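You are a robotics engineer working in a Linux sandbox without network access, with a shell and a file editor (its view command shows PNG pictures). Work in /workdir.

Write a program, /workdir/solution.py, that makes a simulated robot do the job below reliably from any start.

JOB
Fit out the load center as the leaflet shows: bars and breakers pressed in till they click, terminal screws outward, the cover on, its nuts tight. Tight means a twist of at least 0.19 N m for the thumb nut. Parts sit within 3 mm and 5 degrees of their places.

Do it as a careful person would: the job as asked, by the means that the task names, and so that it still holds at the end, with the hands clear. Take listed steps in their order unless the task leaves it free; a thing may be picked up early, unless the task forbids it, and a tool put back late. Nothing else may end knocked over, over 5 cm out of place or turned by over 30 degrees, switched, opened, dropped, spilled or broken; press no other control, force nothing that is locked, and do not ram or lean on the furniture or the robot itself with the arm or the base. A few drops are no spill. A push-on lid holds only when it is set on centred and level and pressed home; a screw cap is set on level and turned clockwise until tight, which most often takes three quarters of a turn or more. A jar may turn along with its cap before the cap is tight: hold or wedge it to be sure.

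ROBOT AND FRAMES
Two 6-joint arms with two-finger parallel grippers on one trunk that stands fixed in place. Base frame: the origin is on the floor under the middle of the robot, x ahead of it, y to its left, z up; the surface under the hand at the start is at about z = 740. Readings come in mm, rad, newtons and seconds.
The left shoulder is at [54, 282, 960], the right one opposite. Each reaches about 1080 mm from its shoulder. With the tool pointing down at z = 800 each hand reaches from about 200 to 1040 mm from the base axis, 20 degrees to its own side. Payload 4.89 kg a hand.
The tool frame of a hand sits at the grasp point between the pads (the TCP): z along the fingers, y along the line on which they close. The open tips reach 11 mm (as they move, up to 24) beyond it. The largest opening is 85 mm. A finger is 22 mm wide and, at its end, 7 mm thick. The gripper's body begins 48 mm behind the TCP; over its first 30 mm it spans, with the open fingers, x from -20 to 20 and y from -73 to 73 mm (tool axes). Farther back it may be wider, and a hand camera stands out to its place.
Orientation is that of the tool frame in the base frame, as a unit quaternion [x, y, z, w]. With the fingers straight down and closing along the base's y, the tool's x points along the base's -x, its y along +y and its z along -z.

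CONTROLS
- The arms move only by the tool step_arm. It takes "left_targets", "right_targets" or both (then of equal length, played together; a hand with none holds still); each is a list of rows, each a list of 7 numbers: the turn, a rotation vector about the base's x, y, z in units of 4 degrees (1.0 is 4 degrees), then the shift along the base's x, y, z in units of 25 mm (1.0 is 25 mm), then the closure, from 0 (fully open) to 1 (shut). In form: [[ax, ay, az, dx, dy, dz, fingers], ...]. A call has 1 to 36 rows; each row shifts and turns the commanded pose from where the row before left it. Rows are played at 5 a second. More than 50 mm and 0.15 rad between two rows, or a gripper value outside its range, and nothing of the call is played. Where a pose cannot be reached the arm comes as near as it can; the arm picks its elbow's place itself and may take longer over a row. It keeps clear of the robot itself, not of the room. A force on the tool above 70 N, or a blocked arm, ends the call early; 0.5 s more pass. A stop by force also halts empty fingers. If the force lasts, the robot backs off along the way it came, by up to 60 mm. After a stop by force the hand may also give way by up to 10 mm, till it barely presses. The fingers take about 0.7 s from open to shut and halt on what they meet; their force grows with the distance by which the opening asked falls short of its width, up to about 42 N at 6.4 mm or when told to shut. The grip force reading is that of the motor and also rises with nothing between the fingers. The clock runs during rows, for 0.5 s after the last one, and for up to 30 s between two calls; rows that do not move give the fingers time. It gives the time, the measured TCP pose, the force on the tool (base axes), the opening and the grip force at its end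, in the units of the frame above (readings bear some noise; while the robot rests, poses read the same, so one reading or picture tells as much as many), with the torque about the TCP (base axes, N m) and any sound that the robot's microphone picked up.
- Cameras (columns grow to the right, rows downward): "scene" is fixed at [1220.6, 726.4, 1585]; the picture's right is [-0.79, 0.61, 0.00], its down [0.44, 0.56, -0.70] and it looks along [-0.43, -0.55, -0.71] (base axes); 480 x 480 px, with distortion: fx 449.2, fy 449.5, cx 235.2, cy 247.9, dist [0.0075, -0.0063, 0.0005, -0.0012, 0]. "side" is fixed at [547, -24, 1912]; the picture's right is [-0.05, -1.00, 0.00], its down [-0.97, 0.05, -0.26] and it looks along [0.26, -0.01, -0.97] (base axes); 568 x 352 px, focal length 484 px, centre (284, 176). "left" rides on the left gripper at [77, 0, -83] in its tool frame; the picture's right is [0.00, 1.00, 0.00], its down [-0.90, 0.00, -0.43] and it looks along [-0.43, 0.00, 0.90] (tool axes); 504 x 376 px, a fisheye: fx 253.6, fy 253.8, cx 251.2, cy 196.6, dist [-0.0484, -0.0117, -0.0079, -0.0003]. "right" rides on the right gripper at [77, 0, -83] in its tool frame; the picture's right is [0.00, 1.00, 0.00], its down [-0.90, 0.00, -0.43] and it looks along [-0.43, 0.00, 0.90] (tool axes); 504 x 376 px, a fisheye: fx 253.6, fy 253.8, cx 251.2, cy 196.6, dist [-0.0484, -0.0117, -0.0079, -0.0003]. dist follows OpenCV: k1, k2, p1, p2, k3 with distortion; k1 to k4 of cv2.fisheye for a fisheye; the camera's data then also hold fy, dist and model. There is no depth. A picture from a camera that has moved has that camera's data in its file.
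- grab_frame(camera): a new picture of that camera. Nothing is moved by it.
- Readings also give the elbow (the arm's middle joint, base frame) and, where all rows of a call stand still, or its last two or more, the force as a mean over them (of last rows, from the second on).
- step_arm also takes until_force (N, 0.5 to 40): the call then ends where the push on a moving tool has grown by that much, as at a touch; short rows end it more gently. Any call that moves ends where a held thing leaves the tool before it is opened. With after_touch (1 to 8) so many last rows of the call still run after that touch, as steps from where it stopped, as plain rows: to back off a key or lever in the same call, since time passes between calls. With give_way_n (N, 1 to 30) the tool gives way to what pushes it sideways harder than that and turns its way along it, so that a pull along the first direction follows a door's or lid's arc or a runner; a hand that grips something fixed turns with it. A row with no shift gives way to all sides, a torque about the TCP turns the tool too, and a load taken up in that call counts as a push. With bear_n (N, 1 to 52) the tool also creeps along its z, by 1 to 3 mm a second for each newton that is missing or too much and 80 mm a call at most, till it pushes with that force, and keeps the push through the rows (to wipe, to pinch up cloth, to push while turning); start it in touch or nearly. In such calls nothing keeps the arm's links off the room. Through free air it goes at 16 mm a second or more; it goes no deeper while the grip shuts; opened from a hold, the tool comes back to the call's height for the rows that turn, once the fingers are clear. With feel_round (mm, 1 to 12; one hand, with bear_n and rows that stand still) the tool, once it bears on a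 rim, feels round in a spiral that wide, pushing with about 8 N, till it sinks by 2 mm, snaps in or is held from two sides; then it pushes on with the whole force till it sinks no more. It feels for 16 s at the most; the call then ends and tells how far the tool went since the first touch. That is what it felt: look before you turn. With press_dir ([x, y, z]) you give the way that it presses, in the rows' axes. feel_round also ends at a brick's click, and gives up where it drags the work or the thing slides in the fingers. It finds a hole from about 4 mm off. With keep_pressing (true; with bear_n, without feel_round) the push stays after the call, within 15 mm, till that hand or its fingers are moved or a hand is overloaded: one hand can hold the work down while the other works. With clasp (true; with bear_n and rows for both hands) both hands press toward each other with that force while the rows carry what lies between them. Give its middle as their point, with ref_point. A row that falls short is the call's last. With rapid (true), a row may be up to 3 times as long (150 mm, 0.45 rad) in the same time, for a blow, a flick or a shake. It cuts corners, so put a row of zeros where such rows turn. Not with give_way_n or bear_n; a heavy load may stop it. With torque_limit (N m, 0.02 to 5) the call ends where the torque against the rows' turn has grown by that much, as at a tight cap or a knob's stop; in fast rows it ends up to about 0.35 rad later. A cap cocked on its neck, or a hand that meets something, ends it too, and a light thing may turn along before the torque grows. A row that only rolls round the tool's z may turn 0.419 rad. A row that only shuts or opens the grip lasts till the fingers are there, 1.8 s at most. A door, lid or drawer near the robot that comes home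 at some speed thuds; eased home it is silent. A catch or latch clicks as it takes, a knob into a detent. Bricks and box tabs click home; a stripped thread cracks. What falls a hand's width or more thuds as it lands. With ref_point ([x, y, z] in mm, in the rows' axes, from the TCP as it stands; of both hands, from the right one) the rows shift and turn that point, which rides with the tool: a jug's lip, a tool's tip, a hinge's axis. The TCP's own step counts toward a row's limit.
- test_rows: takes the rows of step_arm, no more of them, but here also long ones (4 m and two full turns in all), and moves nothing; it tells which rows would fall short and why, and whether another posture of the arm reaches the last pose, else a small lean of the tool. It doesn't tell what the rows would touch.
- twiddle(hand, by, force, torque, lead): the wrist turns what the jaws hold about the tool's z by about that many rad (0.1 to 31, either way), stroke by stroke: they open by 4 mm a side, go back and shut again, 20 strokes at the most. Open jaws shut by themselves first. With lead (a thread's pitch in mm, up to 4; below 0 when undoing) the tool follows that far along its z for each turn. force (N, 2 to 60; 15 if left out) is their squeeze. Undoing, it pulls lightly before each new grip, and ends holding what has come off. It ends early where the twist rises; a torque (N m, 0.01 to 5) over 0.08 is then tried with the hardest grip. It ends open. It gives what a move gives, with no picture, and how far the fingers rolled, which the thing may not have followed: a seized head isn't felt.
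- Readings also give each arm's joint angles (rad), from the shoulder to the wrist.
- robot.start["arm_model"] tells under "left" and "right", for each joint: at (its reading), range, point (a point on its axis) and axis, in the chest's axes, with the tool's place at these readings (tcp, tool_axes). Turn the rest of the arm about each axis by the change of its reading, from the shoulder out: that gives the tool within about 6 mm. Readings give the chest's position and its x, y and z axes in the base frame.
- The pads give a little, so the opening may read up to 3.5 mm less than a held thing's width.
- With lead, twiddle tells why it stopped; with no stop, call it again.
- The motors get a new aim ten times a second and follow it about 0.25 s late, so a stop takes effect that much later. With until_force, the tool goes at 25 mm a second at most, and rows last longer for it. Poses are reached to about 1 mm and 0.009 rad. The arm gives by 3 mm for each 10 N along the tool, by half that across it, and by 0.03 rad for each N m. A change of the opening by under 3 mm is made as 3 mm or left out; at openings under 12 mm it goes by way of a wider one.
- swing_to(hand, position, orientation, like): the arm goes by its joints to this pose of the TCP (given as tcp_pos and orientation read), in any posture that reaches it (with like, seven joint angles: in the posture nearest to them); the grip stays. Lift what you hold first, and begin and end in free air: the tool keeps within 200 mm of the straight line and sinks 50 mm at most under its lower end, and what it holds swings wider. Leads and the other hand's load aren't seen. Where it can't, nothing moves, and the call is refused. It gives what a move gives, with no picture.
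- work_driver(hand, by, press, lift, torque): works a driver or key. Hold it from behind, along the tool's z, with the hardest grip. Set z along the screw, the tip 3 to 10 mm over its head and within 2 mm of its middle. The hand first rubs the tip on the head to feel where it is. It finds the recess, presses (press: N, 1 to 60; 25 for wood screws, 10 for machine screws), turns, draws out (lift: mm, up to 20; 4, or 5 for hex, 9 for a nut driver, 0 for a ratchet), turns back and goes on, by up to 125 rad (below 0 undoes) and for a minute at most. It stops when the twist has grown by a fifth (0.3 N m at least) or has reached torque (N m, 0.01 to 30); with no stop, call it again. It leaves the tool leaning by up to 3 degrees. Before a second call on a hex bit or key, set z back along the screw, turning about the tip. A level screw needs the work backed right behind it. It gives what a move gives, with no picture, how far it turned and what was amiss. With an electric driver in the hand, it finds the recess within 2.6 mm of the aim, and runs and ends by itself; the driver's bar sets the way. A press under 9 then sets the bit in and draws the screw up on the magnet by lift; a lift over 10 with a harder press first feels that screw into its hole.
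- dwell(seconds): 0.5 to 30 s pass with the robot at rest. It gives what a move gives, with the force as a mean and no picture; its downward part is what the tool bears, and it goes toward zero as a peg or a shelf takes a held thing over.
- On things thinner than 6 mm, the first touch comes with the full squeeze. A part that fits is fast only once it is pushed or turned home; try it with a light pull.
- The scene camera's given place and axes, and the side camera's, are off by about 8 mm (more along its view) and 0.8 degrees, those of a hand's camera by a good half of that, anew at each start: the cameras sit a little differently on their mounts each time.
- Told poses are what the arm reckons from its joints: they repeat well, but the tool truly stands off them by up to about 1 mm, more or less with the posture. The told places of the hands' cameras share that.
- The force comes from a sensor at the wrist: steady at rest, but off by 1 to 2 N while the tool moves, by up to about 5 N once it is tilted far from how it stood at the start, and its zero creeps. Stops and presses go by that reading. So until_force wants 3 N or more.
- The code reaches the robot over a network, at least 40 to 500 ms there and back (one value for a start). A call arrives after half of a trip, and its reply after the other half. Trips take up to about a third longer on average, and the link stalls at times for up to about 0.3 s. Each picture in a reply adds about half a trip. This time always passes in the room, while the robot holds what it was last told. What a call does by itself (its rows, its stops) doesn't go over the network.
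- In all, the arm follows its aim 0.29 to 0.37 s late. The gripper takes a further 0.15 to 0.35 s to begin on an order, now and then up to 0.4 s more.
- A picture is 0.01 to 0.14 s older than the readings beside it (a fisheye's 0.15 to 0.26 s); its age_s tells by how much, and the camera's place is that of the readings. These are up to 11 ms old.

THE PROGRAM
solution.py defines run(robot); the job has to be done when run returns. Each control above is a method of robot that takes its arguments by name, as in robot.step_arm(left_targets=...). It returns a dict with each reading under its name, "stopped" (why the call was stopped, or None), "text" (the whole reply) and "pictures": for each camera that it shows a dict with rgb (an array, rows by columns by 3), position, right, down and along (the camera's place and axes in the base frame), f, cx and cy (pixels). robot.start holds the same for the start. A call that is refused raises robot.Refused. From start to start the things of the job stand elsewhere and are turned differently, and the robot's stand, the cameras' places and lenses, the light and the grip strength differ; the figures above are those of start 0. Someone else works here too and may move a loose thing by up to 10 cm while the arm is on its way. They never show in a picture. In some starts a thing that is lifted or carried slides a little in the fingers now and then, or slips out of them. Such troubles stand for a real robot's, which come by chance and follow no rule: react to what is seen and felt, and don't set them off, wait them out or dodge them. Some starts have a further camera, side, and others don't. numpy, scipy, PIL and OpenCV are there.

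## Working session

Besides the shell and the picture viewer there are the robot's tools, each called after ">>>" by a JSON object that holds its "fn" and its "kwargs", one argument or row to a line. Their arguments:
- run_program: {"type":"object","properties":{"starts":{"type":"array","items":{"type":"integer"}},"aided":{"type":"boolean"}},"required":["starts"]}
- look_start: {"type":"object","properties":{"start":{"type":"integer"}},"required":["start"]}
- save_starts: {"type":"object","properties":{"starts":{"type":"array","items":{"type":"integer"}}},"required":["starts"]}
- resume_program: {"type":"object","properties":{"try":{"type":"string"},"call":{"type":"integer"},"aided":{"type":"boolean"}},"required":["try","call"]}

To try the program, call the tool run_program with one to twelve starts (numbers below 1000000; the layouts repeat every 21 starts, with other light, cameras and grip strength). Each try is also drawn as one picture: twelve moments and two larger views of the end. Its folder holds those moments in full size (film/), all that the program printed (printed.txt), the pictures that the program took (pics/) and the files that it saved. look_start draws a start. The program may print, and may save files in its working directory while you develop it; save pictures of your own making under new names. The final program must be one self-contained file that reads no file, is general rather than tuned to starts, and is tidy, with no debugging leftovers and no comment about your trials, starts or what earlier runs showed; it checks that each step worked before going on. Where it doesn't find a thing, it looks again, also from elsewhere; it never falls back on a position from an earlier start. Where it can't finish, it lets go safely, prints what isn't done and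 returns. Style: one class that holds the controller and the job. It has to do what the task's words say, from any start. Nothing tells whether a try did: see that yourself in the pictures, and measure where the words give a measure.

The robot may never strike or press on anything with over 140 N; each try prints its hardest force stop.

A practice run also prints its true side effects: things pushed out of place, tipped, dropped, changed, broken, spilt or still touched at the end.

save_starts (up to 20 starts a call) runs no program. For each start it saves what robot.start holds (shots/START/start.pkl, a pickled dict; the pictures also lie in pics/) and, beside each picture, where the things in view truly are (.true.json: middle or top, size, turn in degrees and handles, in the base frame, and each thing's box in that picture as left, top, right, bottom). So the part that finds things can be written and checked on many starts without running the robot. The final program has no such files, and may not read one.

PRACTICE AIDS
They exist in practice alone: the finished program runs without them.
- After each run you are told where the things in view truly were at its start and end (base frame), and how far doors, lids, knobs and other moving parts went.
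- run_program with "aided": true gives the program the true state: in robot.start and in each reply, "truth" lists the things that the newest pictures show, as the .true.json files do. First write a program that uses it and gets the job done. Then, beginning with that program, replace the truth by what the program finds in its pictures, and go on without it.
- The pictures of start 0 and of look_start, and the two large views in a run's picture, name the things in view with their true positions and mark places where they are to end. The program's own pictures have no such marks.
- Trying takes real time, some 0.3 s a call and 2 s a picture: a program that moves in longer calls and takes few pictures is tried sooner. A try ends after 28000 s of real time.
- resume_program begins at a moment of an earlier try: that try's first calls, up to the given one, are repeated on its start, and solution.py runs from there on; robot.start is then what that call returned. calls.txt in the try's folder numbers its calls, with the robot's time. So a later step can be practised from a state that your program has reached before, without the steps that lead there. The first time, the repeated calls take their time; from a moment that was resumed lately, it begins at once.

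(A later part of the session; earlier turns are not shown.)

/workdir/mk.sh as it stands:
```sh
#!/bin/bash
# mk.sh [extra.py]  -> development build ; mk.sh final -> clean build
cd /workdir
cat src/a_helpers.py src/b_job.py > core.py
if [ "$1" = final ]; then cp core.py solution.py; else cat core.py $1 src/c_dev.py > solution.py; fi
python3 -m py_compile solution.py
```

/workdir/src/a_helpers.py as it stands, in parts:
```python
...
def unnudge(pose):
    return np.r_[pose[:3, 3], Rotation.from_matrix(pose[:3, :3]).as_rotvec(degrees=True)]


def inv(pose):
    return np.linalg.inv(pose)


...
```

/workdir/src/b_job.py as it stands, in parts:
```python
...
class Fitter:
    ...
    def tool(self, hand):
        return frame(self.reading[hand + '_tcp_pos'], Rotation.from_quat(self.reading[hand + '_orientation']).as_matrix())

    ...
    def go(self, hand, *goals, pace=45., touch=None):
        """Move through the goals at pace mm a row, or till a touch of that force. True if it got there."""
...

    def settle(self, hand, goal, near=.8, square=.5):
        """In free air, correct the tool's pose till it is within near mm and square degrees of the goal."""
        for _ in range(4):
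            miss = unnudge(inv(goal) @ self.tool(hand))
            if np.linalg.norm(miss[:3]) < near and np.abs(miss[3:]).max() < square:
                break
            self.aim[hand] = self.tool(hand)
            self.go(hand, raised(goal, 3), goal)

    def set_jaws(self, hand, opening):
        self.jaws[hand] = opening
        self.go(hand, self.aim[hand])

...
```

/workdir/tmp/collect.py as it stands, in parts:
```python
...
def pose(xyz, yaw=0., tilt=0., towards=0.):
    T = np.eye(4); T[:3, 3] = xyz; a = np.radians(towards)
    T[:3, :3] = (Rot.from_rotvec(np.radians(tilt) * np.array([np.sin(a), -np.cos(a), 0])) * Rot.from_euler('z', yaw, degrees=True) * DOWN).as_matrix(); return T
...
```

```bash
cd /workdir && sed -n 420,900p src/b_job.py; cat src/c_dev.py
```

```text
    def lower(self, place, pose, slack, play):
        """Bring the held thing down into its place, shifting it by up to play till it gets within slack."""
        held, hand = self.held, self.held.hand
        self.travel(hand, at_height(pose @ inv(held.pose), self.travel_height(hand)))
        if not self.holds():
            return False
        self.measure_hold()
        shifts = [(0, 0)] + [ring * play / 2 * along(angle) for ring in (1, 2) for angle in (0, 180, 90, 270, 45, 225, 135, 315)]
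        height = self.aim[hand][2, 3]
        for shift in shifts:
            tool = frame(self.box[hand].pose[:3, :3] @ [*(place.bias + shift), 0]) @ pose @ inv(held.pose)
            self.go(hand, at_height(tool, height))
            self.settle(hand, at_height(tool, height))
            if height < tool[2, 3] + slack + 20 or self.go(hand, raised(tool, slack + 16), pace=4, touch=5):
                self.go(hand, raised(tool, -6), pace=2, touch=4)
            if not self.holds():
                return False
            if self.tool(hand)[2, 3] < tool[2, 3] + slack:
                return True
            height = self.tool(hand)[2, 3] + 6
            self.go(hand, at_height(self.aim[hand], height))
        return False

    def press(self, hand, clicks):
        """Push down, ever harder, till there is a new click."""
        while self.clicks == clicks and self.force(hand)[2] < 56 and self.aim[hand][2, 3] > self.tool(hand)[2, 3] - 35:
            if not self.go(hand, raised(self.aim[hand], -3)):
                break
        return self.clicks > clicks

    def click_in(self, place, pose):
        clicks = self.clicks
        return self.lower(place, pose, 4, 2.4) and self.press(self.held.hand, clicks)

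    def put_cover_on(self, place, pose):
        return self.lower(place, pose, 2.5, 2.)

    def screw_on(self, place, pose):
        hand = self.held.hand
        if not self.lower(place, pose, 11, 2.):
            return False
        for _ in range(6):
            self.take_reading(self.robot.twiddle(hand=hand, by=31, force=15, torque=NUT_TORQUE, lead=1.))
            self.aim[hand] = self.tool(hand)
            self.jaws[hand] = self.reading[hand + '_opening']
            if 'twist' in (self.reading['stopped'] or ''):
                return True
        return False

    def fit(self, place):
        """Fetch a part for the place and fit it. True once it is fast."""
        shifts = [0, 50, -50]
        for _ in range(12):
            plan = self.choose(place)
            if plan is None:
                if not shifts:
                    return False
                self.survey(shifts.pop(0))
            elif self.pick(plan, place):
                pose = self.seat_tool(self.held.hand, place, self.held.grip) if self.held.grip.final else None
                method = {'cover': self.put_cover_on, 'nut': self.screw_on}.get(place.shape.family, self.click_in)
                if pose is not None and method(place, pose):
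                    self.let_go()
                    return True
                if not (self.holds() and self.set_down()):
                    return False
        return False

    def run(self):
        if all(self.calibrate(hand) for hand in SIDES):
            while self.todo and self.fit(self.todo[0]):
                self.todo.pop(0)
        for hand in SIDES:
            self.cross(hand, self.rest(hand))
        if self.todo:
            print('Not fitted:', ', '.join(place.shape.name for place in self.todo))


def run(robot):
    Fitter(robot).run()


# ---- development hooks
import time as _time, traceback as _tb, pickle as _pk
np.set_printoptions(precision=1, suppress=True, linewidth=250)
_log = open('log.txt', 'w'); _depth = [0]; _views = []; _calls = [0]
def log(*a): print(' ' * _depth[0] + ' '.join(str(x) for x in a), file=_log, flush=True)
def _fmt(x):
    if isinstance(x, np.ndarray) and x.shape == (4, 4): return str(np.r_[x[:3, 3], tool_angles(x)[0], tool_angles(x)[1]]) if x[2, 2] < 0 else str(np.r_[x[:3, 3], bearing(x[:2, 0])])
    if isinstance(x, SimpleNamespace):
        if hasattr(x, 'direct'): return '<%s %s direct=%s cost=%.0f open=%.0f %s>' % (x.hand, _fmt(x.part), x.direct, x.cost, x.grip.opening, _fmt(x.tool))
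        if hasattr(x, 'shape'): return '<%s %s q=%.2f>' % (x.shape.name, _fmt(x.pose), getattr(x, 'quality', 0))
        return '<>'
    if isinstance(x, list): return '[' + ' '.join(_fmt(y) for y in x) + ']'
    return str(x)
def _wrap(name, args=True):
    f = getattr(Fitter, name)
    def g(self, *a, **k):
        log(name, 't%.0f' % self.reading['time_s'], 'call', _calls[0], *([_fmt(x) for x in a] if args else [])); _depth[0] += 1
        r = f(self, *a, **k); _depth[0] -= 1
        if r is not None: log('=>', name, _fmt(r))
        if name == 'measure_hold': log('   seen', self.held.shape.name, getattr(self.held, 'seen', ''), 'assumed', unnudge(self.aim[self.held.hand] @ self.held.pose)[:3], self._truth(self.held))
        if name == 'calibrate' and r: log('   cam', unnudge(inv(MOUNT) @ self.camera[a[0]]).round(2).tolist(), 'box', unnudge(self.box[a[0]].pose).round(2).tolist())
        if name == 'survey': [log('   ', _fmt(p)) for p in self.loose]
        return r
    setattr(Fitter, name, g)
for _n in 'feel_height calibrate survey measure_hold pick look_round let_go set_down lower press fit update'.split() + globals().get('DEV_MORE', []):
    if hasattr(Fitter, _n): _wrap(_n, _n != 'update')
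def _truth(self, held):
    T = self.tool(held.hand); c = move(T @ held.pose, (0, 0, held.shape.top / 2))
    L = [t for t in (getattr(self, '_tr', None) or []) if np.linalg.norm(t['centre'] - c) < 25]
    return [('true-assumed', (np.array(t['centre']) - c) @ T[:3, :3], 'yaw', round(wrap((t['yaw'] + 90 - bearing((T @ held.pose)[:2, 0])) * 2) / 2, 1), 'tilt', t['tilt']) for t in L]
Fitter._truth = _truth
class _Spy:
    def __init__(s, robot): s.r = robot; s.start = robot.start; s.Refused = robot.Refused; s.f = None
    def __getattr__(s, n):
        def g(**k):
            r = getattr(s.r, n)(**k); _calls[0] += 1
            tr = r.get('truth')
            if tr: s.f._tr = tr['things'] if isinstance(tr, dict) else tr
            if n == 'grab_frame': return r
            h = k.get('hand') or ('left' if 'left_targets' in k else 'right')
            T = frame(r[h + '_tcp_pos'], Rotation.from_quat(r[h + '_orientation']).as_matrix())
            extra = [l[:260] for l in r['text'].split('\n') if not l.startswith(('left_', 'right_', 'chest', 'time_s', 'left joints', 'right joints', 'truth', 'stopped'))]
            st = r['stopped'] or ''
            log('.', _calls[0], n[:4], h[0], 'n%d' % len(k.get(h + '_targets', [])), 'u%s' % k.get('until_force', ''), _fmt(T), 'F', np.array(r[h + '_contact_force']), 'op', r[h + '_opening'], 'TOUCH' if 'as much as was asked' in st else st[:330], *extra)
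            return r
        return g
_look = Fitter.look
def look(self, hand):
    v = _look(self, hand); _views.append(dict(call=_calls[0], hand=hand, rgb=np.clip(v.rgb, 0, 255).astype(np.uint8), glare=v.glare, f=v.f, c=v.c, k=v.k, tool=v.tool, pose=v.pose, w=self.reading[hand + '_opening'],
        held=None if self.held is None else (self.held.shape.name, self.held.pose, self.held.grip.width), truth=getattr(self, '_tr', None)))
    log('. %d look %d' % (_calls[0], len(_views) - 1)); return v
Fitter.look = look
def run(robot):
    spy = _Spy(robot); f = spy.f = Fitter(spy); t0 = _time.time()
    try: globals().get('DEV_RUN', Fitter.run)(f)
    except Exception: print(_tb.format_exc()[-900:]); log(_tb.format_exc())
    _pk.dump(dict(views=_views, camera=f.camera, box={h: b.pose for h, b in f.box.items()}), open('views.pkl', 'wb'))
    print('left', len(f.todo), 'pics', len(_views), 'cpu %.0f real %.0f' % (_time.process_time(), _time.time() - t0))
```

```bash
cd /workdir && python3 - <<'E'
s=open('src/b_job.py').read()
a=s.index("    def settle(");b=s.index("    def set_jaws(")
s=s[:a]+'''    def settle(self, hand, goal):
        """In free air, come to rest at the goal, making up for any drift of the commanded pose."""
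        for _ in range(4):
            self.go(hand, goal)
            miss = unnudge(inv(goal) @ self.tool(hand))
            if np.linalg.norm(miss[:3]) < 1.2 and np.abs(miss[3:]).max() < .7:
                break
            self.go(hand, goal)
            if np.linalg.norm((goal - self.tool(hand))[:3, 3]) > 1.2 or np.abs(miss[3:]).max() > .7:
                self.aim[hand] = self.tool(hand)

'''+s[b:]
open('src/b_job.py','w').write(s)
E
./mk.sh && echo ok
```

```text
ok
```

>>> {"fn": "run_program", "kwargs": {
  "starts": [1,2],
  "aided": true
}}

```text
start 1: the program ran to its end; ended at 1239 s after 628 calls; force stops 0; side effects: none; picture: runs/011_start1/film.png
truly, at the start (base frame, mm): panel cover middle [754.0, 386.0, 759.0], turned -90.0 degrees; double breaker middle [980.0, -193.0, 773.0], turned -63.0 degrees; branch breaker middle [836.0, -302.0, 773.0], turned -90.0 degrees; branch breaker middle [731.0, -347.0, 773.0], turned -102.0 degrees; branch breaker middle [836.0, -419.0, 773.0], turned -121.0 degrees; branch breaker middle [740.0, -199.0, 773.0], turned -90.0 degrees; branch breaker middle [655.0, -430.0, 773.0], turned -85.0 degrees; branch breaker middle [853.0, -234.0, 773.0], turned -83.0 degrees; double breaker middle [956.0, -413.0, 773.0], turned -68.0 degrees; branch breaker middle [646.0, -271.0, 773.0], turned -114.0 degrees; branch breaker middle [835.0, -352.0, 773.0], turned -96.0 degrees; main breaker middle [970.0, -316.0, 773.0], turned -106.0 degrees; neutral bar middle [900.0, 246.0, 750.0], turned -7.0 degrees; ground bar middle [1076.0, 314.0, 750.0], turned 31.0 degrees; thumb nut middle [1065.0, 215.0, 747.0], turned -113.0 degrees; thumb nut middle [957.0, 334.0, 747.0], turned -122.0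 degrees
truly, at the end (base frame, mm): panel cover middle [754.0, 386.0, 759.0], turned -90.0 degrees; double breaker middle [980.0, -193.0, 773.0], turned -63.0 degrees; branch breaker middle [779.0, 65.0, 787.0], turned 90.0 degrees; branch breaker middle [731.0, -347.0, 773.0], turned -102.0 degrees; branch breaker middle [861.0, -39.0, 787.0], turned -90.0 degrees; branch breaker middle [861.0, 13.0, 787.0], turned -90.0 degrees; branch breaker middle [779.0, 39.0, 787.0], turned 90.0 degrees; branch breaker middle [853.0, -234.0, 773.0], turned -83.0 degrees; double breaker middle [861.0, 52.0, 787.0], turned -90.0 degrees; branch breaker middle [861.0, -13.0, 787.0], turned -90.0 degrees; branch breaker middle [861.0, -66.0, 787.0], turned -90.0 degrees; main breaker middle [820.0, 122.0, 787.0], turned -90.0 degrees; neutral bar middle [820.0, -106.0, 781.0], turned -90.0 degrees; ground bar middle [820.0, -142.0, 781.0], turned 90.0 degrees; thumb nut middle [1065.0, 215.0, 747.0], turned -113.0 degrees; thumb nut middle [957.0, 334.0, 747.0], turned -122.0 degrees
Not fitted: red breaker, white breaker, blue breaker, cover, thumb nut, thumb nut, thumb nut, thumb nut
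left 8 pics 90 cpu 148 real 959

start 2: the program ran to its end; ended at 742 s after 314 calls; force stops 0; side effects: none; picture: runs/011_start2/film.png
truly, at the start (base frame, mm): panel cover middle [746.0, 392.0, 759.0], turned -95.0 degrees; double breaker middle [973.0, -239.0, 773.0], turned -77.0 degrees; branch breaker middle [850.0, -300.0, 773.0], turned -102.0 degrees; branch breaker middle [626.0, -362.0, 773.0], turned -118.0 degrees; branch breaker middle [875.0, -434.0, 773.0], turned -72.0 degrees; branch breaker middle [640.0, -176.0, 773.0], turned -117.0 degrees; branch breaker middle [773.0, -423.0, 773.0], turned -71.0 degrees; branch breaker middle [747.0, -243.0, 773.0], turned -91.0 degrees; double breaker middle [974.0, -414.0, 773.0], turned -84.0 degrees; branch breaker middle [626.0, -267.0, 773.0], turned -79.0 degrees; branch breaker middle [729.0, -290.0, 773.0], turned -96.0 degrees; main breaker middle [956.0, -324.0, 773.0], turned -71.0 degrees; neutral bar middle [909.0, 244.0, 750.0], turned -7.0 degrees; ground bar middle [962.0, 295.0, 750.0], turned 21.0 degrees; thumb nut middle [1018.0, 144.0, 747.0], turned -100.0 degrees; thumb nut middle [1029.0, 195.0, 747.0], turned -108.0 degrees
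truly, at the end (base frame, mm): panel cover middle [746.0, 392.0, 759.0], turned -95.0 degrees; double breaker middle [973.0, -239.0, 773.0], turned -77.0 degrees; branch breaker middle [850.0, -300.0, 773.0], turned -102.0 degrees; branch breaker middle [626.0, -362.0, 773.0], turned -118.0 degrees; branch breaker middle [875.0, -434.0, 773.0], turned -72.0 degrees; branch breaker middle [640.0, -176.0, 773.0], turned -117.0 degrees; branch breaker middle [773.0, -423.0, 773.0], turned -71.0 degrees; branch breaker middle [747.0, -243.0, 773.0], turned -91.0 degrees; double breaker middle [974.0, -414.0, 773.0], turned -84.0 degrees; branch breaker middle [626.0, -267.0, 773.0], turned -79.0 degrees; branch breaker middle [729.0, -290.0, 773.0], turned -96.0 degrees; main breaker middle [956.0, -324.0, 773.0], turned -71.0 degrees; neutral bar middle [820.0, -106.0, 781.0], turned -90.0 degrees; ground bar middle [592.0, -7.0, 750.0], turned 21.0 degrees; thumb nut middle [1018.0, 144.0, 747.0], turned -100.0 degrees; thumb nut middle [1029.0, 195.0, 747.0], turned -108.0 degrees
Not fitted: ground bar, main breaker, red breaker, yellow breaker, blue breaker, white breaker, yellow breaker, yellow breaker, blue breaker, red breaker, white breaker, blue breaker, cover, thumb nut, thumb nut, thumb nut, thumb nut
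left 17 pics 82 cpu 176 real 590
```

```bash
cd /workdir && grep -v '^ *\. ' runs/011_start1/log.txt | cut -c1-230 | head -190
```

```text
calibrate t0 call 0 left
 feel_height t46 call 25 left [766.6  -0.2 753.4]
 => feel_height 752.8724542649871
=> calibrate True
   cam [1.9, -1.46, -4.04, -0.32, -0.08, -0.03] box [819.71, -0.23, 739.47, 0.0, 0.0, 0.05]
calibrate t56 call 29 right
 feel_height t106 call 54 right [768.8  -0.6 753.4]
 => feel_height 754.8572803226077
=> calibrate True
   cam [2.01, -1.93, -0.22, -0.13, 0.05, 0.11] box [820.7, -0.1, 741.46, 0.0, 0.0, 0.17]
fit t115 call 58 <neutral bar [   0. -106.   31.    0.] q=0.00>
 survey t115 call 58 0
     <cover [753.4 386.  739.5   0.2] q=0.99>
     <ground bar [1075.6  314.2  739.5  121.4] q=0.99>
     <main breaker [ 971.7 -316.8  741.5  -15.9] q=0.98>
     <blue breaker [ 645.8 -271.4  741.5  -23.8] q=0.98>
     <blue breaker [ 656.8 -429.8  741.5    5.1] q=0.98>
     <blue breaker [ 731.  -348.   741.5  -11.9] q=0.97>
     <red breaker [ 956.8 -413.   741.5   21.9] q=0.97>
     <white breaker [ 836.5 -419.1  741.5  -31.4] q=0.97>
     <white breaker [ 853.1 -234.2  741.5    7.1] q=0.97>
     <thumb nut [981.3 422.5 739.5  -0. ] q=0.96>
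     <thumb nut [976.3 230.4 739.5  -0. ] q=0.95>
     <thumb nut [957.  334.  739.5  -0. ] q=0.95>
     <neutral bar [900.2 245.8 739.5  83.3] q=0.94>
     <red breaker [ 980.2 -193.5  741.5   28.1] q=0.94>
     <yellow breaker [ 837.7 -301.6  741.5    1.1] q=0.94>
     <yellow breaker [ 835.  -352.   741.5   -5.5] q=0.93>
     <yellow breaker [ 740.8 -198.6  741.5    0.3] q=0.90>
     <thumb nut [1064.4  216.1  739.5   -0. ] q=0.87>
 pick t215 call 96 <left <neutral bar [900.2 245.8 739.5  83.3] q=0.94> direct=False cost=104 open=28 [900.2 245.8 772.6  83.3   0.    0. ]> <neutral bar [   0. -106.   31.    0.] q=0.00>
  update t229 call 100
  => update [<neutral bar [899.8 246.  739.5  83. ] q=0.97> <thumb nut [975.7 230.5 739.5  -0. ] q=0.88>]
 => pick True
 set_down t242 call 105
  measure_hold t246 call 106
  => measure_hold 0.8392857142857143
     seen neutral bar (array([-2.6,  0.1,  5.6,  0. , -6. , -0.3]), np.float64(0.8392857142857143)) assumed [589.7  -0.4 832. ] [('true-assumed', array([ 0.2, -0.9, -0.5]), 'yaw', np.float64(-0.1), 'tilt', 0)]
  let_go t254 call 109
 => set_down True
 pick t259 call 112 <right <neutral bar [589.7  -0.4 739.5  83. ] q=1.00> direct=True cost=0 open=28 [589.7  -0.4 772.6  83.    0.    0. ]> <neutral bar [   0. -106.   31.    0.] q=0.00>
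  update t270 call 116
  => update [<neutral bar [590.8  -0.8 741.5  83.1] q=0.97>]
 => pick True
 lower t288 call 125 <neutral bar [   0. -106.   31.    0.] q=0.00> [ 821.  -106.1  772.5    0.2] 4 2.4
  measure_hold t292 call 126
  => measure_hold 0.6716417910447762
     seen neutral bar (array([ 2.1,  0.4, -3.4,  0. ,  6.5,  0.3]), np.float64(0.6716417910447762)) assumed [ 821.  -106.1  832. ] [('true-assumed', array([ 1.2, -0.3,  0.4]), 'yaw', np.float64(0.5), 'tilt', 0)]
 => lower True
 press t304 call 133 right 0
 => press True
 let_go t307 call 136
=> fit True
fit t312 call 139 <ground bar [   0.  -142.3   31.     0. ] q=0.00>
 pick t312 call 139 <left <ground bar [1075.6  314.2  739.5  121.4] q=0.99> direct=False cost=141 open=28 [1066.5  323.1  769.9  -61.3   23.4  -21. ]> <ground bar [   0.  -142.3   31.     0. ] q=0.00>
  update t321 call 143
  => update [<ground bar [1075.5  313.3  739.5  121.4] q=0.97> <thumb nut [1064.4  216.3  739.5   -0. ] q=0.85>]
 => pick True
 set_down t334 call 148
  measure_hold t339 call 149
  => measure_hold 0.8292682926829268
     seen ground bar (array([-0.5,  0. ,  1.1,  0. , -2.2,  0.1]), np.float64(0.8292682926829268)) assumed [589.7  -0.4 832.2] [('true-assumed', array([1.5, 0.3, 0.7]), 'yaw', np.float64(-0.4), 'tilt', 0)]
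  let_go t347 call 152
 => set_down True
 pick t352 call 155 <right <ground bar [589.7  -0.4 739.5 121.4] q=1.00> direct=True cost=2 open=28 [589.7  -0.4 772.6 -58.6   0.   -0. ]> <ground bar [   0.  -142.3   31.     0. ] q=0.00>
  update t361 call 159
  => update [<ground bar [591.3   0.5 741.5 121.5] q=0.97>]
 => pick True
 lower t376 call 166 <ground bar [   0.  -142.3   31.     0. ] q=0.00> [ 821.1 -142.4  772.5 -179.8] 4 2.4
  measure_hold t380 call 167
  => measure_hold 0.9137931034482759
     seen ground bar (array([ 0. , -0. , -0.4, -0. , -0.8, -0.2]), np.float64(0.9137931034482759)) assumed [ 821.1 -142.4  832. ] [('true-assumed', array([1.2, 0.1, 1. ]), 'yaw', np.float64(-0.2), 'tilt', 0)]
 => lower True
 press t391 call 174 right 1
 => press True
 let_go t397 call 179
=> fit True
fit t402 call 182 <main breaker [  0.  122.1  14.    0. ] q=0.00>
 pick t402 call 182 <right <main breaker [ 971.7 -316.8  741.5  -15.9] q=0.98> direct=False cost=107 open=65 [ 970.9 -316.5  796.3  -15.9    4.8   -1.4]> <main breaker [  0.  122.1  14.    0. ] q=0.00>
  update t406 call 185
  => update [<red breaker [ 957.  -412.8  741.5   21.6] q=0.98>]
  look_round t406 call 185 right [ 971.7 -316.8  741.5]
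   update t412 call 188
   => update [<red breaker [ 957.2 -412.9  741.5   21.9] q=0.99> <main breaker [ 970.9 -316.5  741.5  -15.8] q=0.98> <white breaker [ 852.9 -234.7  741.5    7. ] q=0.98> <white breaker [ 836.6 -419.5  741.5  -31.2] q=0.96> <yellow
 => pick False
 pick t412 call 188 <right <main breaker [ 970.9 -316.5  741.5  -15.8] q=0.98> direct=False cost=107 open=65 [ 970.1 -316.3  796.3  -15.8    4.8   -1.4]> <main breaker [  0.  122.1  14.    0. ] q=0.00>
  update t419 call 191
  => update [<red breaker [ 957.1 -413.3  741.5   21.6] q=0.98>]
  look_round t419 call 191 right [ 970.9 -316.5  741.5]
   update t424 call 194
   => update [<red breaker [ 957.3 -412.8  741.5   21.8] q=0.99> <main breaker [ 971.  -316.3  741.5  -15.6] q=0.98> <white breaker [ 853.  -234.5  741.5    7. ] q=0.98> <yellow breaker [ 835.7 -352.3  741.5   -5.6] q=0.96> <white
 => pick False
 pick t424 call 194 <right <main breaker [ 971.  -316.3  741.5  -15.6] q=0.98> direct=False cost=107 open=65 [ 970.2 -316.1  796.3  -15.6    4.8   -1.3]> <main breaker [  0.  122.1  14.    0. ] q=0.00>
  update t431 call 197
  => update [<red breaker [ 956.9 -413.1  741.5   21.7] q=0.98>]
  look_round t431 call 197 right [ 971.  -316.3  741.5]
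   update t437 call 200
   => update [<main breaker [ 970.9 -316.5  741.5  -15.8] q=0.98> <red breaker [ 957.2 -412.9  741.5   21.8] q=0.98> <white breaker [ 852.9 -234.7  741.5    7.1] q=0.98> <white breaker [ 836.6 -419.4  741.5  -31.1] q=0.97> <yellow
 => pick False
 pick t437 call 200 <right <main breaker [ 970.9 -316.5  741.5  -15.8] q=0.98> direct=False cost=107 open=65 [ 970.1 -316.3  796.3  -15.8    4.8   -1.4]> <main breaker [  0.  122.1  14.    0. ] q=0.00>
  update t443 call 203
  => update [<red breaker [ 957.  -413.   741.5   21.6] q=0.98>]
  look_round t443 call 203 right [ 970.9 -316.5  741.5]
   update t449 call 206
   => update [<main breaker [ 970.8 -316.4  741.5  -15.8] q=0.98> <red breaker [ 957.2 -412.9  741.5   21.8] q=0.98> <white breaker [ 852.9 -234.5  741.5    7.1] q=0.97> <yellow breaker [ 835.5 -352.4  741.5   -5.7] q=0.96> <white
 => pick False
 pick t449 call 206 <right <main breaker [ 970.8 -316.4  741.5  -15.8] q=0.98> direct=False cost=107 open=65 [ 970.  -316.2  796.3  -15.8    4.8   -1.4]> <main breaker [  0.  122.1  14.    0. ] q=0.00>
  update t457 call 209
  => update [<red breaker [ 956.9 -412.9  741.5   21.6] q=0.98> <main breaker [ 970.5 -316.4  741.5  -15.7] q=0.97>]
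 => pick True
 set_down t472 call 216
  measure_hold t477 call 217
  => measure_hold 0.7547169811320755
     seen main breaker (array([-0.6,  0. ,  1.1, -0.1,  0.1,  0.1]), np.float64(0.7547169811320755)) assumed [550.7  -0.9 832. ] [('true-assumed', array([-0.3, -0.5,  1.2]), 'yaw', np.float64(-0.4), 'tilt', 0)]
  let_go t485 call 220
 => set_down True
 pick t489 call 223 <left <main breaker [550.7  -0.9 741.5 -15.7] q=1.00> direct=True cost=3 open=56 [ 550.7   -0.9  809.4 -105.7   -0.    -0. ]> <main breaker [  0.  122.1  14.    0. ] q=0.00>
  update t499 call 227
  => update [<main breaker [550.   -1.2 739.5 -15.6] q=0.98>]
 => pick True
 lower t511 call 232 <main breaker [  0.  122.1  14.    0. ] q=0.00> [819.6 121.9 753.5   0.1] 4 2.4
  measure_hold t515 call 233
  => measure_hold 0.7948717948717948
     seen main breaker (array([-0.1,  0.1,  0.7,  0.1,  0.8,  0. ]), np.float64(0.7948717948717948)) assumed [819.6 121.9 832. ] [('true-assumed', array([ 0.4,  0.5, -0.9]), 'yaw', np.float64(0.2), 'tilt', 0)]
 => lower True
 press t559 call 264 left 2
 => press True
 let_go t567 call 271
=> fit True
fit t572 call 274 <red breaker [41.  52.4 14.   0. ] q=0.00>
 pick t572 call 274 <right <red breaker [ 956.9 -412.9  741.5   21.6] q=0.98> direct=False cost=102 open=65 [ 956.9 -412.9  796.4   21.6    0.     0. ]> <red breaker [41.  52.4 14.   0. ] q=0.00>
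  update t581 call 278
  => update [<red breaker [ 956.6 -412.6  741.5   21.8] q=0.98> <white breaker [ 835.8 -419.5  741.5  -30.7] q=0.96>]
 => pick True
 set_down t596 call 285
  measure_hold t601 call 286
  => measure_hold 0.7751479289940828
     seen red breaker (array([-1.2, -0.1,  0.9,  0.1,  0.8,  0.1]), np.float64(0.7751479289940828)) assumed [550.7  -0.9 832. ] [('true-assumed', array([0.4, 0. , 0.4]), 'yaw', np.float64(0.5), 'tilt', 0)]
  let_go t609 call 289
 => set_down True
 pick t614 call 292 <left <red breaker [550.7  -0.9 741.5  21.8] q=1.00> direct=True cost=1 open=56 [550.7  -0.9 809.4 -68.2   0.   -0. ]> <red breaker [41.  52.4 14.   0. ] q=0.00>
  update t623 call 296
  => update [<red breaker [549.3  -0.5 739.5  21.6] q=0.99>]
 => pick True
 lower t637 call 303 <red breaker [41.  52.4 14.   0. ] q=0.00> [860.7  52.2 753.5   0.1] 4 2.4
  measure_hold t641 call 304
  => measure_hold 0.8516949152542372
     seen red breaker (array([ 0.3,  0.1,  0.7,  0.1,  0.3, -0. ]), np.float64(0.8516949152542372)) assumed [860.7  52.2 832. ] [('true-assumed', array([ 1.2,  0.2, -0.7]), 'yaw', np.float64(0.2), 'tilt', 0)]
 => lower True
 press t651 call 309 left 3
 => press True
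 let_go t660 call 317
=> fit True
fit t665 call 320 <yellow breaker [41.  13.1 14.   0. ] q=0.00>
 pick t665 call 320 <right <yellow breaker [ 740.8 -198.6  741.5    0.3] q=0.90> direct=False cost=104 open=56 [ 740.8 -198.6  809.4   90.3   -0.     0. ]> <yellow breaker [41.  13.1 14.   0. ] q=0.00>
  update t675 call 324
  => update [<blue breaker [ 646.4 -271.4  741.5  -23.6] q=0.98> <white breaker [ 853.8 -233.8  741.5    7.2] q=0.97> <yellow breaker [ 740.9 -198.9  741.5    0. ] q=0.94>]
 => pick True
 set_down t686 call 329
  measure_hold t690 call 330
  => measure_hold 0.8857142857142857
     seen yellow breaker (array([-0.8, -0.1,  1.9, -0. ,  0.7,  0.2]), np.float64(0.8857142857142857)) assumed [550.7  -0.9 832. ] [('true-assumed', array([-0. ,  0.1,  2.4]), 'yaw', np.float64(-0.4), 'tilt', 0)]
  let_go t698 call 333
 => set_down True
 pick t702 call 336 <left <yellow breaker [550.7  -0.9 741.5   0. ] q=1.00> direct=True cost=2 open=56 [550.7  -0.9 809.4 -90.    0.   -0. ]> <yellow breaker [41.  13.1 14.   0. ] q=0.00>
  update t712 call 340
  => update [<yellow breaker [550.9  -1.5 739.5   0. ] q=0.98>]
 => pick True
 lower t726 call 347 <yellow breaker [41.  13.1 14.   0. ] q=0.00> [860.7  12.9 753.5   0.1] 4 2.4
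  measure_hold t730 call 348
  => measure_hold 0.9090909090909091
     seen yellow breaker (array([-0.2,  0. ,  0.9,  0.1,  0.9, -0.1]), np.float64(0.9090909090909091)) assumed [860.7  12.9 832. ] [('true-assumed', array([ 0.6,  0.8, -1. ]), 'yaw', np.float64(0.2), 'tilt', 0)]
 => lower True
 press t739 call 353 left 4
 => press True
 let_go t746 call 359
=> fit True
fit t751 call 362 <blue breaker [ 41.  -13.1  14.    0. ] q=0.00>
 pick t751 call 362 <right <blue breaker [ 646.4 -271.4  741.5  -23.6] q=0.98> direct=True cost=2 open=56 [ 646.4 -271.4  809.4   66.4    0.     0. ]> <blue breaker [ 41.  -13.1  14.    0. ] q=0.00>
  update t761 call 366
  => update [<blue breaker [ 646.2 -271.   741.5  -24.4] q=0.98> <blue breaker [ 731.6 -347.2  741.5  -11.5] q=0.93>]
 => pick True
 lower t774 call 373 <blue breaker [ 41.  -13.1  14.    0. ] q=0.00> [861.7 -13.1 755.5   0.2] 4 2.4
  measure_hold t778 call 374
  => measure_hold 0.76
     seen blue breaker (array([-0.9,  0.1,  1.9,  0. ,  0.3, -0. ]), np.float64(0.76)) assumed [861.7 -13.1 832. ] [('true-assumed', array([0.1, 0.6, 1.8]), 'yaw', np.float64(0.2), 'tilt', 0)]
 => lower True
 press t799 call 387 right 5
 => press True
 let_go t803 call 391
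```

```bash
cd /workdir && grep -v '^ *\. ' runs/011_start2/log.txt | cut -c1-200 | head -90
```

```text
calibrate t0 call 0 left
 feel_height t46 call 25 left [767.8  -0.8 753.4]
 => feel_height 753.3803044320715
=> calibrate True
   cam [-0.05, 3.62, -7.84, 0.04, -0.06, 0.09] box [819.72, -0.96, 739.98, 0.0, 0.0, 0.0]
calibrate t55 call 29 right
 feel_height t104 call 54 right [766.5  -0.4 753.4]
 => feel_height 753.3610080311836
=> calibrate True
   cam [-1.49, -0.33, 1.8, -0.41, 0.01, 0.5] box [819.7, -0.38, 739.96, 0.0, 0.0, 0.17]
fit t114 call 58 <neutral bar [   0. -106.   31.    0.] q=0.00>
 survey t114 call 58 0
     <cover [746.  391.8 740.   -4.5] q=0.99>
     <blue breaker [ 773.  -423.5  740.    19. ] q=0.98>
     <yellow breaker [ 849.3 -299.5  740.   -11.4] q=0.98>
     <ground bar [960.7 294.6 740.  111.9] q=0.98>
     <blue breaker [ 626.  -267.1  740.    11.5] q=0.97>
     <red breaker [ 972.  -238.9  740.    12.6] q=0.97>
     <blue breaker [ 624.8 -362.1  740.   -28.2] q=0.96>
     <yellow breaker [ 639.5 -176.2  740.   -26.8] q=0.96>
     <red breaker [ 973.2 -414.6  740.     5.7] q=0.96>
     <neutral bar [908.9 243.2 740.   83.1] q=0.95>
     <yellow breaker [ 728.8 -289.3  740.    -5.3] q=0.94>
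     <thumb nut [905.5 385.1 740.   -0. ] q=0.94>
     <white breaker [ 875.7 -434.3  740.    18.2] q=0.93>
     <thumb nut [1028.8  195.   740.    -0. ] q=0.93>
     <main breaker [ 956.6 -325.   740.    18.8] q=0.92>
     <thumb nut [1017.2  143.3  740.     0. ] q=0.92>
     <thumb nut [1059.2  400.5  740.    -0. ] q=0.91>
     <blue breaker [ 746.3 -243.1  740.    -0.8] q=0.85>
     <neutral bar [1192.  -189.6  740.    -2.9] q=0.79>
 pick t210 call 96 <left <neutral bar [908.9 243.2 740.   83.1] q=0.95> direct=False cost=104 open=28 [908.9 243.2 773.1  83.1   0.    0. ]> <neutral bar [   0. -106.   31.    0.] q=0.00>
  update t224 call 100
  => update [<neutral bar [908.8 244.1 740.   83.1] q=0.97> <thumb nut [1028.   194.1  740.    -0. ] q=0.86>]
 => pick True
 set_down t240 call 107
  measure_hold t244 call 108
  => measure_hold 0.9230769230769231
     seen neutral bar (array([-2.2,  0.1,  6.2, -0. , -4.9,  0.2]), np.float64(0.9230769230769231)) assumed [589.7  -1.  832. ] [('true-assumed', array([0.9, 0.3, 0.8]), 'yaw', np.float64(-0.2), 'tilt
  let_go t252 call 111
 => set_down True
 pick t257 call 114 <right <neutral bar [589.7  -1.  740.   83.1] q=1.00> direct=True cost=0 open=28 [589.7  -1.  773.1  83.1   0.    0. ]> <neutral bar [   0. -106.   31.    0.] q=0.00>
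  update t267 call 118
  => update [<neutral bar [590.3  -1.9 740.   83.3] q=0.97>]
 => pick True
 lower t282 call 125 <neutral bar [   0. -106.   31.    0.] q=0.00> [ 820.  -106.4  771.     0.2] 4 2.4
  measure_hold t286 call 126
  => measure_hold 0.6714285714285714
     seen neutral bar (array([ 0.2, -0.4,  0.1, -0. , -0.4, -0.2]), np.float64(0.6714285714285714)) assumed [ 820.  -106.4  832. ] [('true-assumed', array([-0.1, -0.5,  2.6]), 'yaw', np.float64(-0.0),
 => lower True
 press t297 call 133 right 0
 => press True
 let_go t303 call 138
=> fit True
fit t308 call 141 <ground bar [   0.  -142.3   31.     0. ] q=0.00>
 pick t308 call 141 <left <ground bar [960.7 294.6 740.  111.9] q=0.98> direct=False cost=103 open=28 [960.7 294.6 773.1 -68.1   0.   -0. ]> <ground bar [   0.  -142.3   31.     0. ] q=0.00>
  update t317 call 145
  => update [<ground bar [958.8 302.6 740.  111.3] q=0.86> <thumb nut [1029.   195.1  740.    -0. ] q=0.86>]
 => pick True
 set_down t335 call 154
  measure_hold t339 call 155
  => measure_hold 0.6610169491525424
     seen ground bar (array([-4. ,  0.1,  1.6,  0. ,  0.3, -0.1]), np.float64(0.6610169491525424)) assumed [589.7  -1.  832. ] [('true-assumed', array([-6.9,  0. ,  1.1]), 'yaw', np.float64(0.1), 'til
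  let_go t347 call 158
 => set_down True
 pick t352 call 161 <right <ground bar [589.7  -1.  740.  111.3] q=1.00> direct=True cost=2 open=28 [589.7  -1.  773.1 111.3  -0.    0. ]> <ground bar [   0.  -142.3   31.     0. ] q=0.00>
  update t362 call 165
  => update []
  look_round t362 call 165 right [589.7  -1.  740. ]
   update t370 call 168
   => update [<yellow breaker [ 640.1 -176.5  740.   -27.6] q=0.98> <ground bar [595.7 -17.1 740.  110.8] q=0.87>]
 => pick False
 pick t370 call 168 <right <ground bar [595.7 -17.1 740.  110.8] q=0.87> direct=True cost=2 open=28 [595.7 -17.1 773.1 110.8  -0.    0. ]> <ground bar [   0.  -142.3   31.     0. ] q=0.00>
  update t380 call 171
  => update []
  look_round t380 call 171 right [595.7 -17.1 740. ]
   update t389 call 174
   => update [<yellow breaker [ 639.9 -176.4  740.   -27.7] q=0.98> <ground bar [595.7 -16.9 740.  110.8] q=0.87>]
 => pick False
 pick t389 call 174 <right <ground bar [595.7 -16.9 740.  110.8] q=0.87> direct=True cost=2 open=28 [595.7 -16.9 773.1 110.8  -0.    0. ]> <ground bar [   0.  -142.3   31.     0. ] q=0.00>
  update t399 call 177
  => update []
  look_round t399 call 177 right [595.7 -16.9 740. ]
   update t407 call 180
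   => update [<yellow breaker [ 640.1 -176.3  740.   -27.8] q=0.97>]
 => pick False
 survey t407 call 180 0
     <cover [746.  392.  740.   -4.5] q=0.99>
     <blue breaker [ 773.2 -423.6  740.    19. ] q=0.98>
     <yellow breaker [ 638.3 -176.1  740.   -27.1] q=0.98>
```

```bash
cd /workdir && grep -v '^ *\. ' runs/011_start1/log.txt | grep -n 'fit t' | cut -c1-100; awk '/^fit t.*red breaker \[-41/{f=1} f' runs/011_start1/log.txt | grep -v '^ *\. .*step' | cut -c1-220 | head -70; sed -n '/feel_height/,/=> feel/p' runs/011_start1/log.txt | cut -c1-200
```

```text
11:fit t115 call 58 <neutral bar [   0. -106.   31.    0.] q=0.00>
54:fit t312 call 139 <ground bar [   0.  -142.3   31.     0. ] q=0.00>
78:fit t402 call 182 <main breaker [  0.  122.1  14.    0. ] q=0.00>
130:fit t572 call 274 <red breaker [41.  52.4 14.   0. ] q=0.00>
154:fit t665 call 320 <yellow breaker [41.  13.1 14.   0. ] q=0.00>
178:fit t751 call 362 <blue breaker [ 41.  -13.1  14.    0. ] q=0.00>
192:fit t808 call 394 <white breaker [ 41.  -39.3  14.    0. ] q=0.00>
206:fit t906 call 459 <yellow breaker [ 41.  -65.5  14.    0. ] q=0.00>
220:fit t960 call 492 <yellow breaker [-41.   65.5  14.  180. ] q=0.00>
234:fit t1018 call 523 <blue breaker [-41.   39.3  14.  180. ] q=0.00>
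248:fit t1077 call 554 <red breaker [-41.  -0.  14. 180.] q=0.00>
fit t1077 call 554 <red breaker [-41.  -0.  14. 180.] q=0.00>
 pick t1077 call 554 <right <red breaker [ 980.2 -193.5  741.5   28.1] q=0.94> direct=False cost=130 open=65 [ 992.2 -187.1  795.7   28.1   13.2    7.1]> <red breaker [-41.  -0.  14. 180.] q=0.00>
  . 557 look 66
  update t1082 call 557
  => update []
  look_round t1082 call 557 right [ 980.2 -193.5  741.5]
   . 560 look 67
   update t1089 call 560
   => update [<white breaker [ 853.5 -234.5  741.5    6.9] q=0.96> <red breaker [ 981.3 -192.8  741.5   27.4] q=0.93>]
 => pick False
 pick t1089 call 560 <right <red breaker [ 981.3 -192.8  741.5   27.4] q=0.93> direct=False cost=125 open=65 [ 993.3 -186.6  795.7   27.4   13.3    6.9]> <red breaker [-41.  -0.  14. 180.] q=0.00>
  . 563 look 68
  update t1096 call 563
  => update []
  look_round t1096 call 563 right [ 981.3 -192.8  741.5]
   . 566 look 69
   update t1102 call 566
   => update [<white breaker [ 853.4 -234.5  741.5    6.9] q=0.95> <red breaker [ 981.3 -192.8  741.5   27.3] q=0.93>]
 => pick False
 pick t1102 call 566 <right <red breaker [ 981.3 -192.8  741.5   27.3] q=0.93> direct=False cost=125 open=65 [ 993.3 -186.6  795.7   27.3   13.3    6.9]> <red breaker [-41.  -0.  14. 180.] q=0.00>
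  . 569 look 70
  update t1109 call 569
  => update []
  look_round t1109 call 569 right [ 981.3 -192.8  741.5]
   . 572 look 71
   update t1115 call 572
   => update [<red breaker [ 981.3 -193.   741.5   27.3] q=0.93> <white breaker [ 853.6 -234.7  741.5    7. ] q=0.93>]
 => pick False
 pick t1115 call 572 <right <red breaker [ 981.3 -193.   741.5   27.3] q=0.93> direct=False cost=125 open=65 [ 993.3 -186.8  795.7   27.3   13.3    6.9]> <red breaker [-41.  -0.  14. 180.] q=0.00>
  . 575 look 72
  update t1122 call 575
  => update []
  look_round t1122 call 575 right [ 981.3 -193.   741.5]
   . 578 look 73
   update t1128 call 578
   => update [<red breaker [ 981.3 -193.   741.5   27.2] q=0.92> <white breaker [ 853.7 -234.7  741.5    7. ] q=0.87>]
 => pick False
 pick t1128 call 578 <right <red breaker [ 981.3 -193.   741.5   27.2] q=0.92> direct=False cost=125 open=65 [ 993.4 -186.8  795.7   27.2   13.3    6.9]> <red breaker [-41.  -0.  14. 180.] q=0.00>
  . 581 look 74
  update t1134 call 581
  => update []
  look_round t1134 call 581 right [ 981.3 -193.   741.5]
   . 584 look 75
   update t1141 call 584
   => update [<red breaker [ 981.3 -193.1  741.5   27.4] q=0.94> <white breaker [ 853.5 -234.8  741.5    7. ] q=0.92>]
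 => pick False
 pick t1141 call 584 <right <red breaker [ 981.3 -193.1  741.5   27.4] q=0.94> direct=False cost=126 open=65 [ 993.3 -186.8  795.7   27.4   13.3    6.9]> <red breaker [-41.  -0.  14. 180.] q=0.00>
  . 587 look 76
  update t1147 call 587
  => update []
  look_round t1147 call 587 right [ 981.3 -193.1  741.5]
   . 590 look 77
   update t1153 call 590
   => update [<red breaker [ 981.  -193.1  741.5   27.4] q=0.94> <white breaker [ 853.3 -234.8  741.5    7. ] q=0.90>]
 => pick False
 pick t1153 call 590 <right <red breaker [ 981.  -193.1  741.5   27.4] q=0.94> direct=False cost=126 open=65 [ 993.1 -186.8  795.7   27.4   13.3    6.9]> <red breaker [-41.  -0.  14. 180.] q=0.00>
  . 593 look 78
  update t1160 call 593
  => update []
  look_round t1160 call 593 right [ 981.  -193.1  741.5]
   . 596 look 79
   update t1166 call 596
   => update [<red breaker [ 981.2 -193.1  741.5   27.3] q=0.93> <white breaker [ 853.6 -234.8  741.5    7. ] q=0.89>]
 => pick False
 pick t1166 call 596 <right <red breaker [ 981.2 -193.1  741.5   27.3] q=0.93> direct=False cost=126 open=65 [ 993.3 -186.8  795.7   27.3   13.3    6.9]> <red breaker [-41.  -0.  14. 180.] q=0.00>
  . 599 look 80
  update t1173 call 599
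  => update []
  look_round t1173 call 599 right [ 981.2 -193.1  741.5]
   . 602 look 81
 feel_height t46 call 25 left [766.6  -0.2 753.4]
  . 26 step l n5 u [765.6   0.7 803.3   0.2  -0.    0.1] F [-0.4  0.   0.1] op 20.3 
  . 27 step l n23 u3 [765.6   0.5 777.2   0.2  -0.    0.1] F [-0.6  0.1  0.7] op 20.3 TOUCH
  . 28 step l n1 u [765.6   0.4 777.2   0.2  -0.    0.1] F [-0.5  0.1  2.5] op 20.3 
  . 29 step l n1 u [766.1   0.3 802.7   0.2  -0.    0.1] F [ 0.2  0.1 -0.7] op 20.3 
 => feel_height 752.8724542649871
 feel_height t106 call 54 right [768.8  -0.6 753.4]
  . 55 step r n5 u [767.7  -0.5 803.6   0.1   0.1  -0.1] F [-0.2 -0.3  0.7] op 19.9 
  . 56 step r n23 u3 [767.7  -0.1 779.3   0.1   0.1  -0.1] F [-0.4  0.   1.3] op 19.9 TOUCH
  . 57 step r n1 u [767.7  -0.1 779.2   0.1   0.1   0. ] F [-0.8 -0.2  3.1] op 19.9 
  . 58 step r n1 u [767.1  -0.8 802.3   0.1   0.1  -0.1] F [-0.4  0.4  0. ] op 19.9 
 => feel_height 754.8572803226077
```

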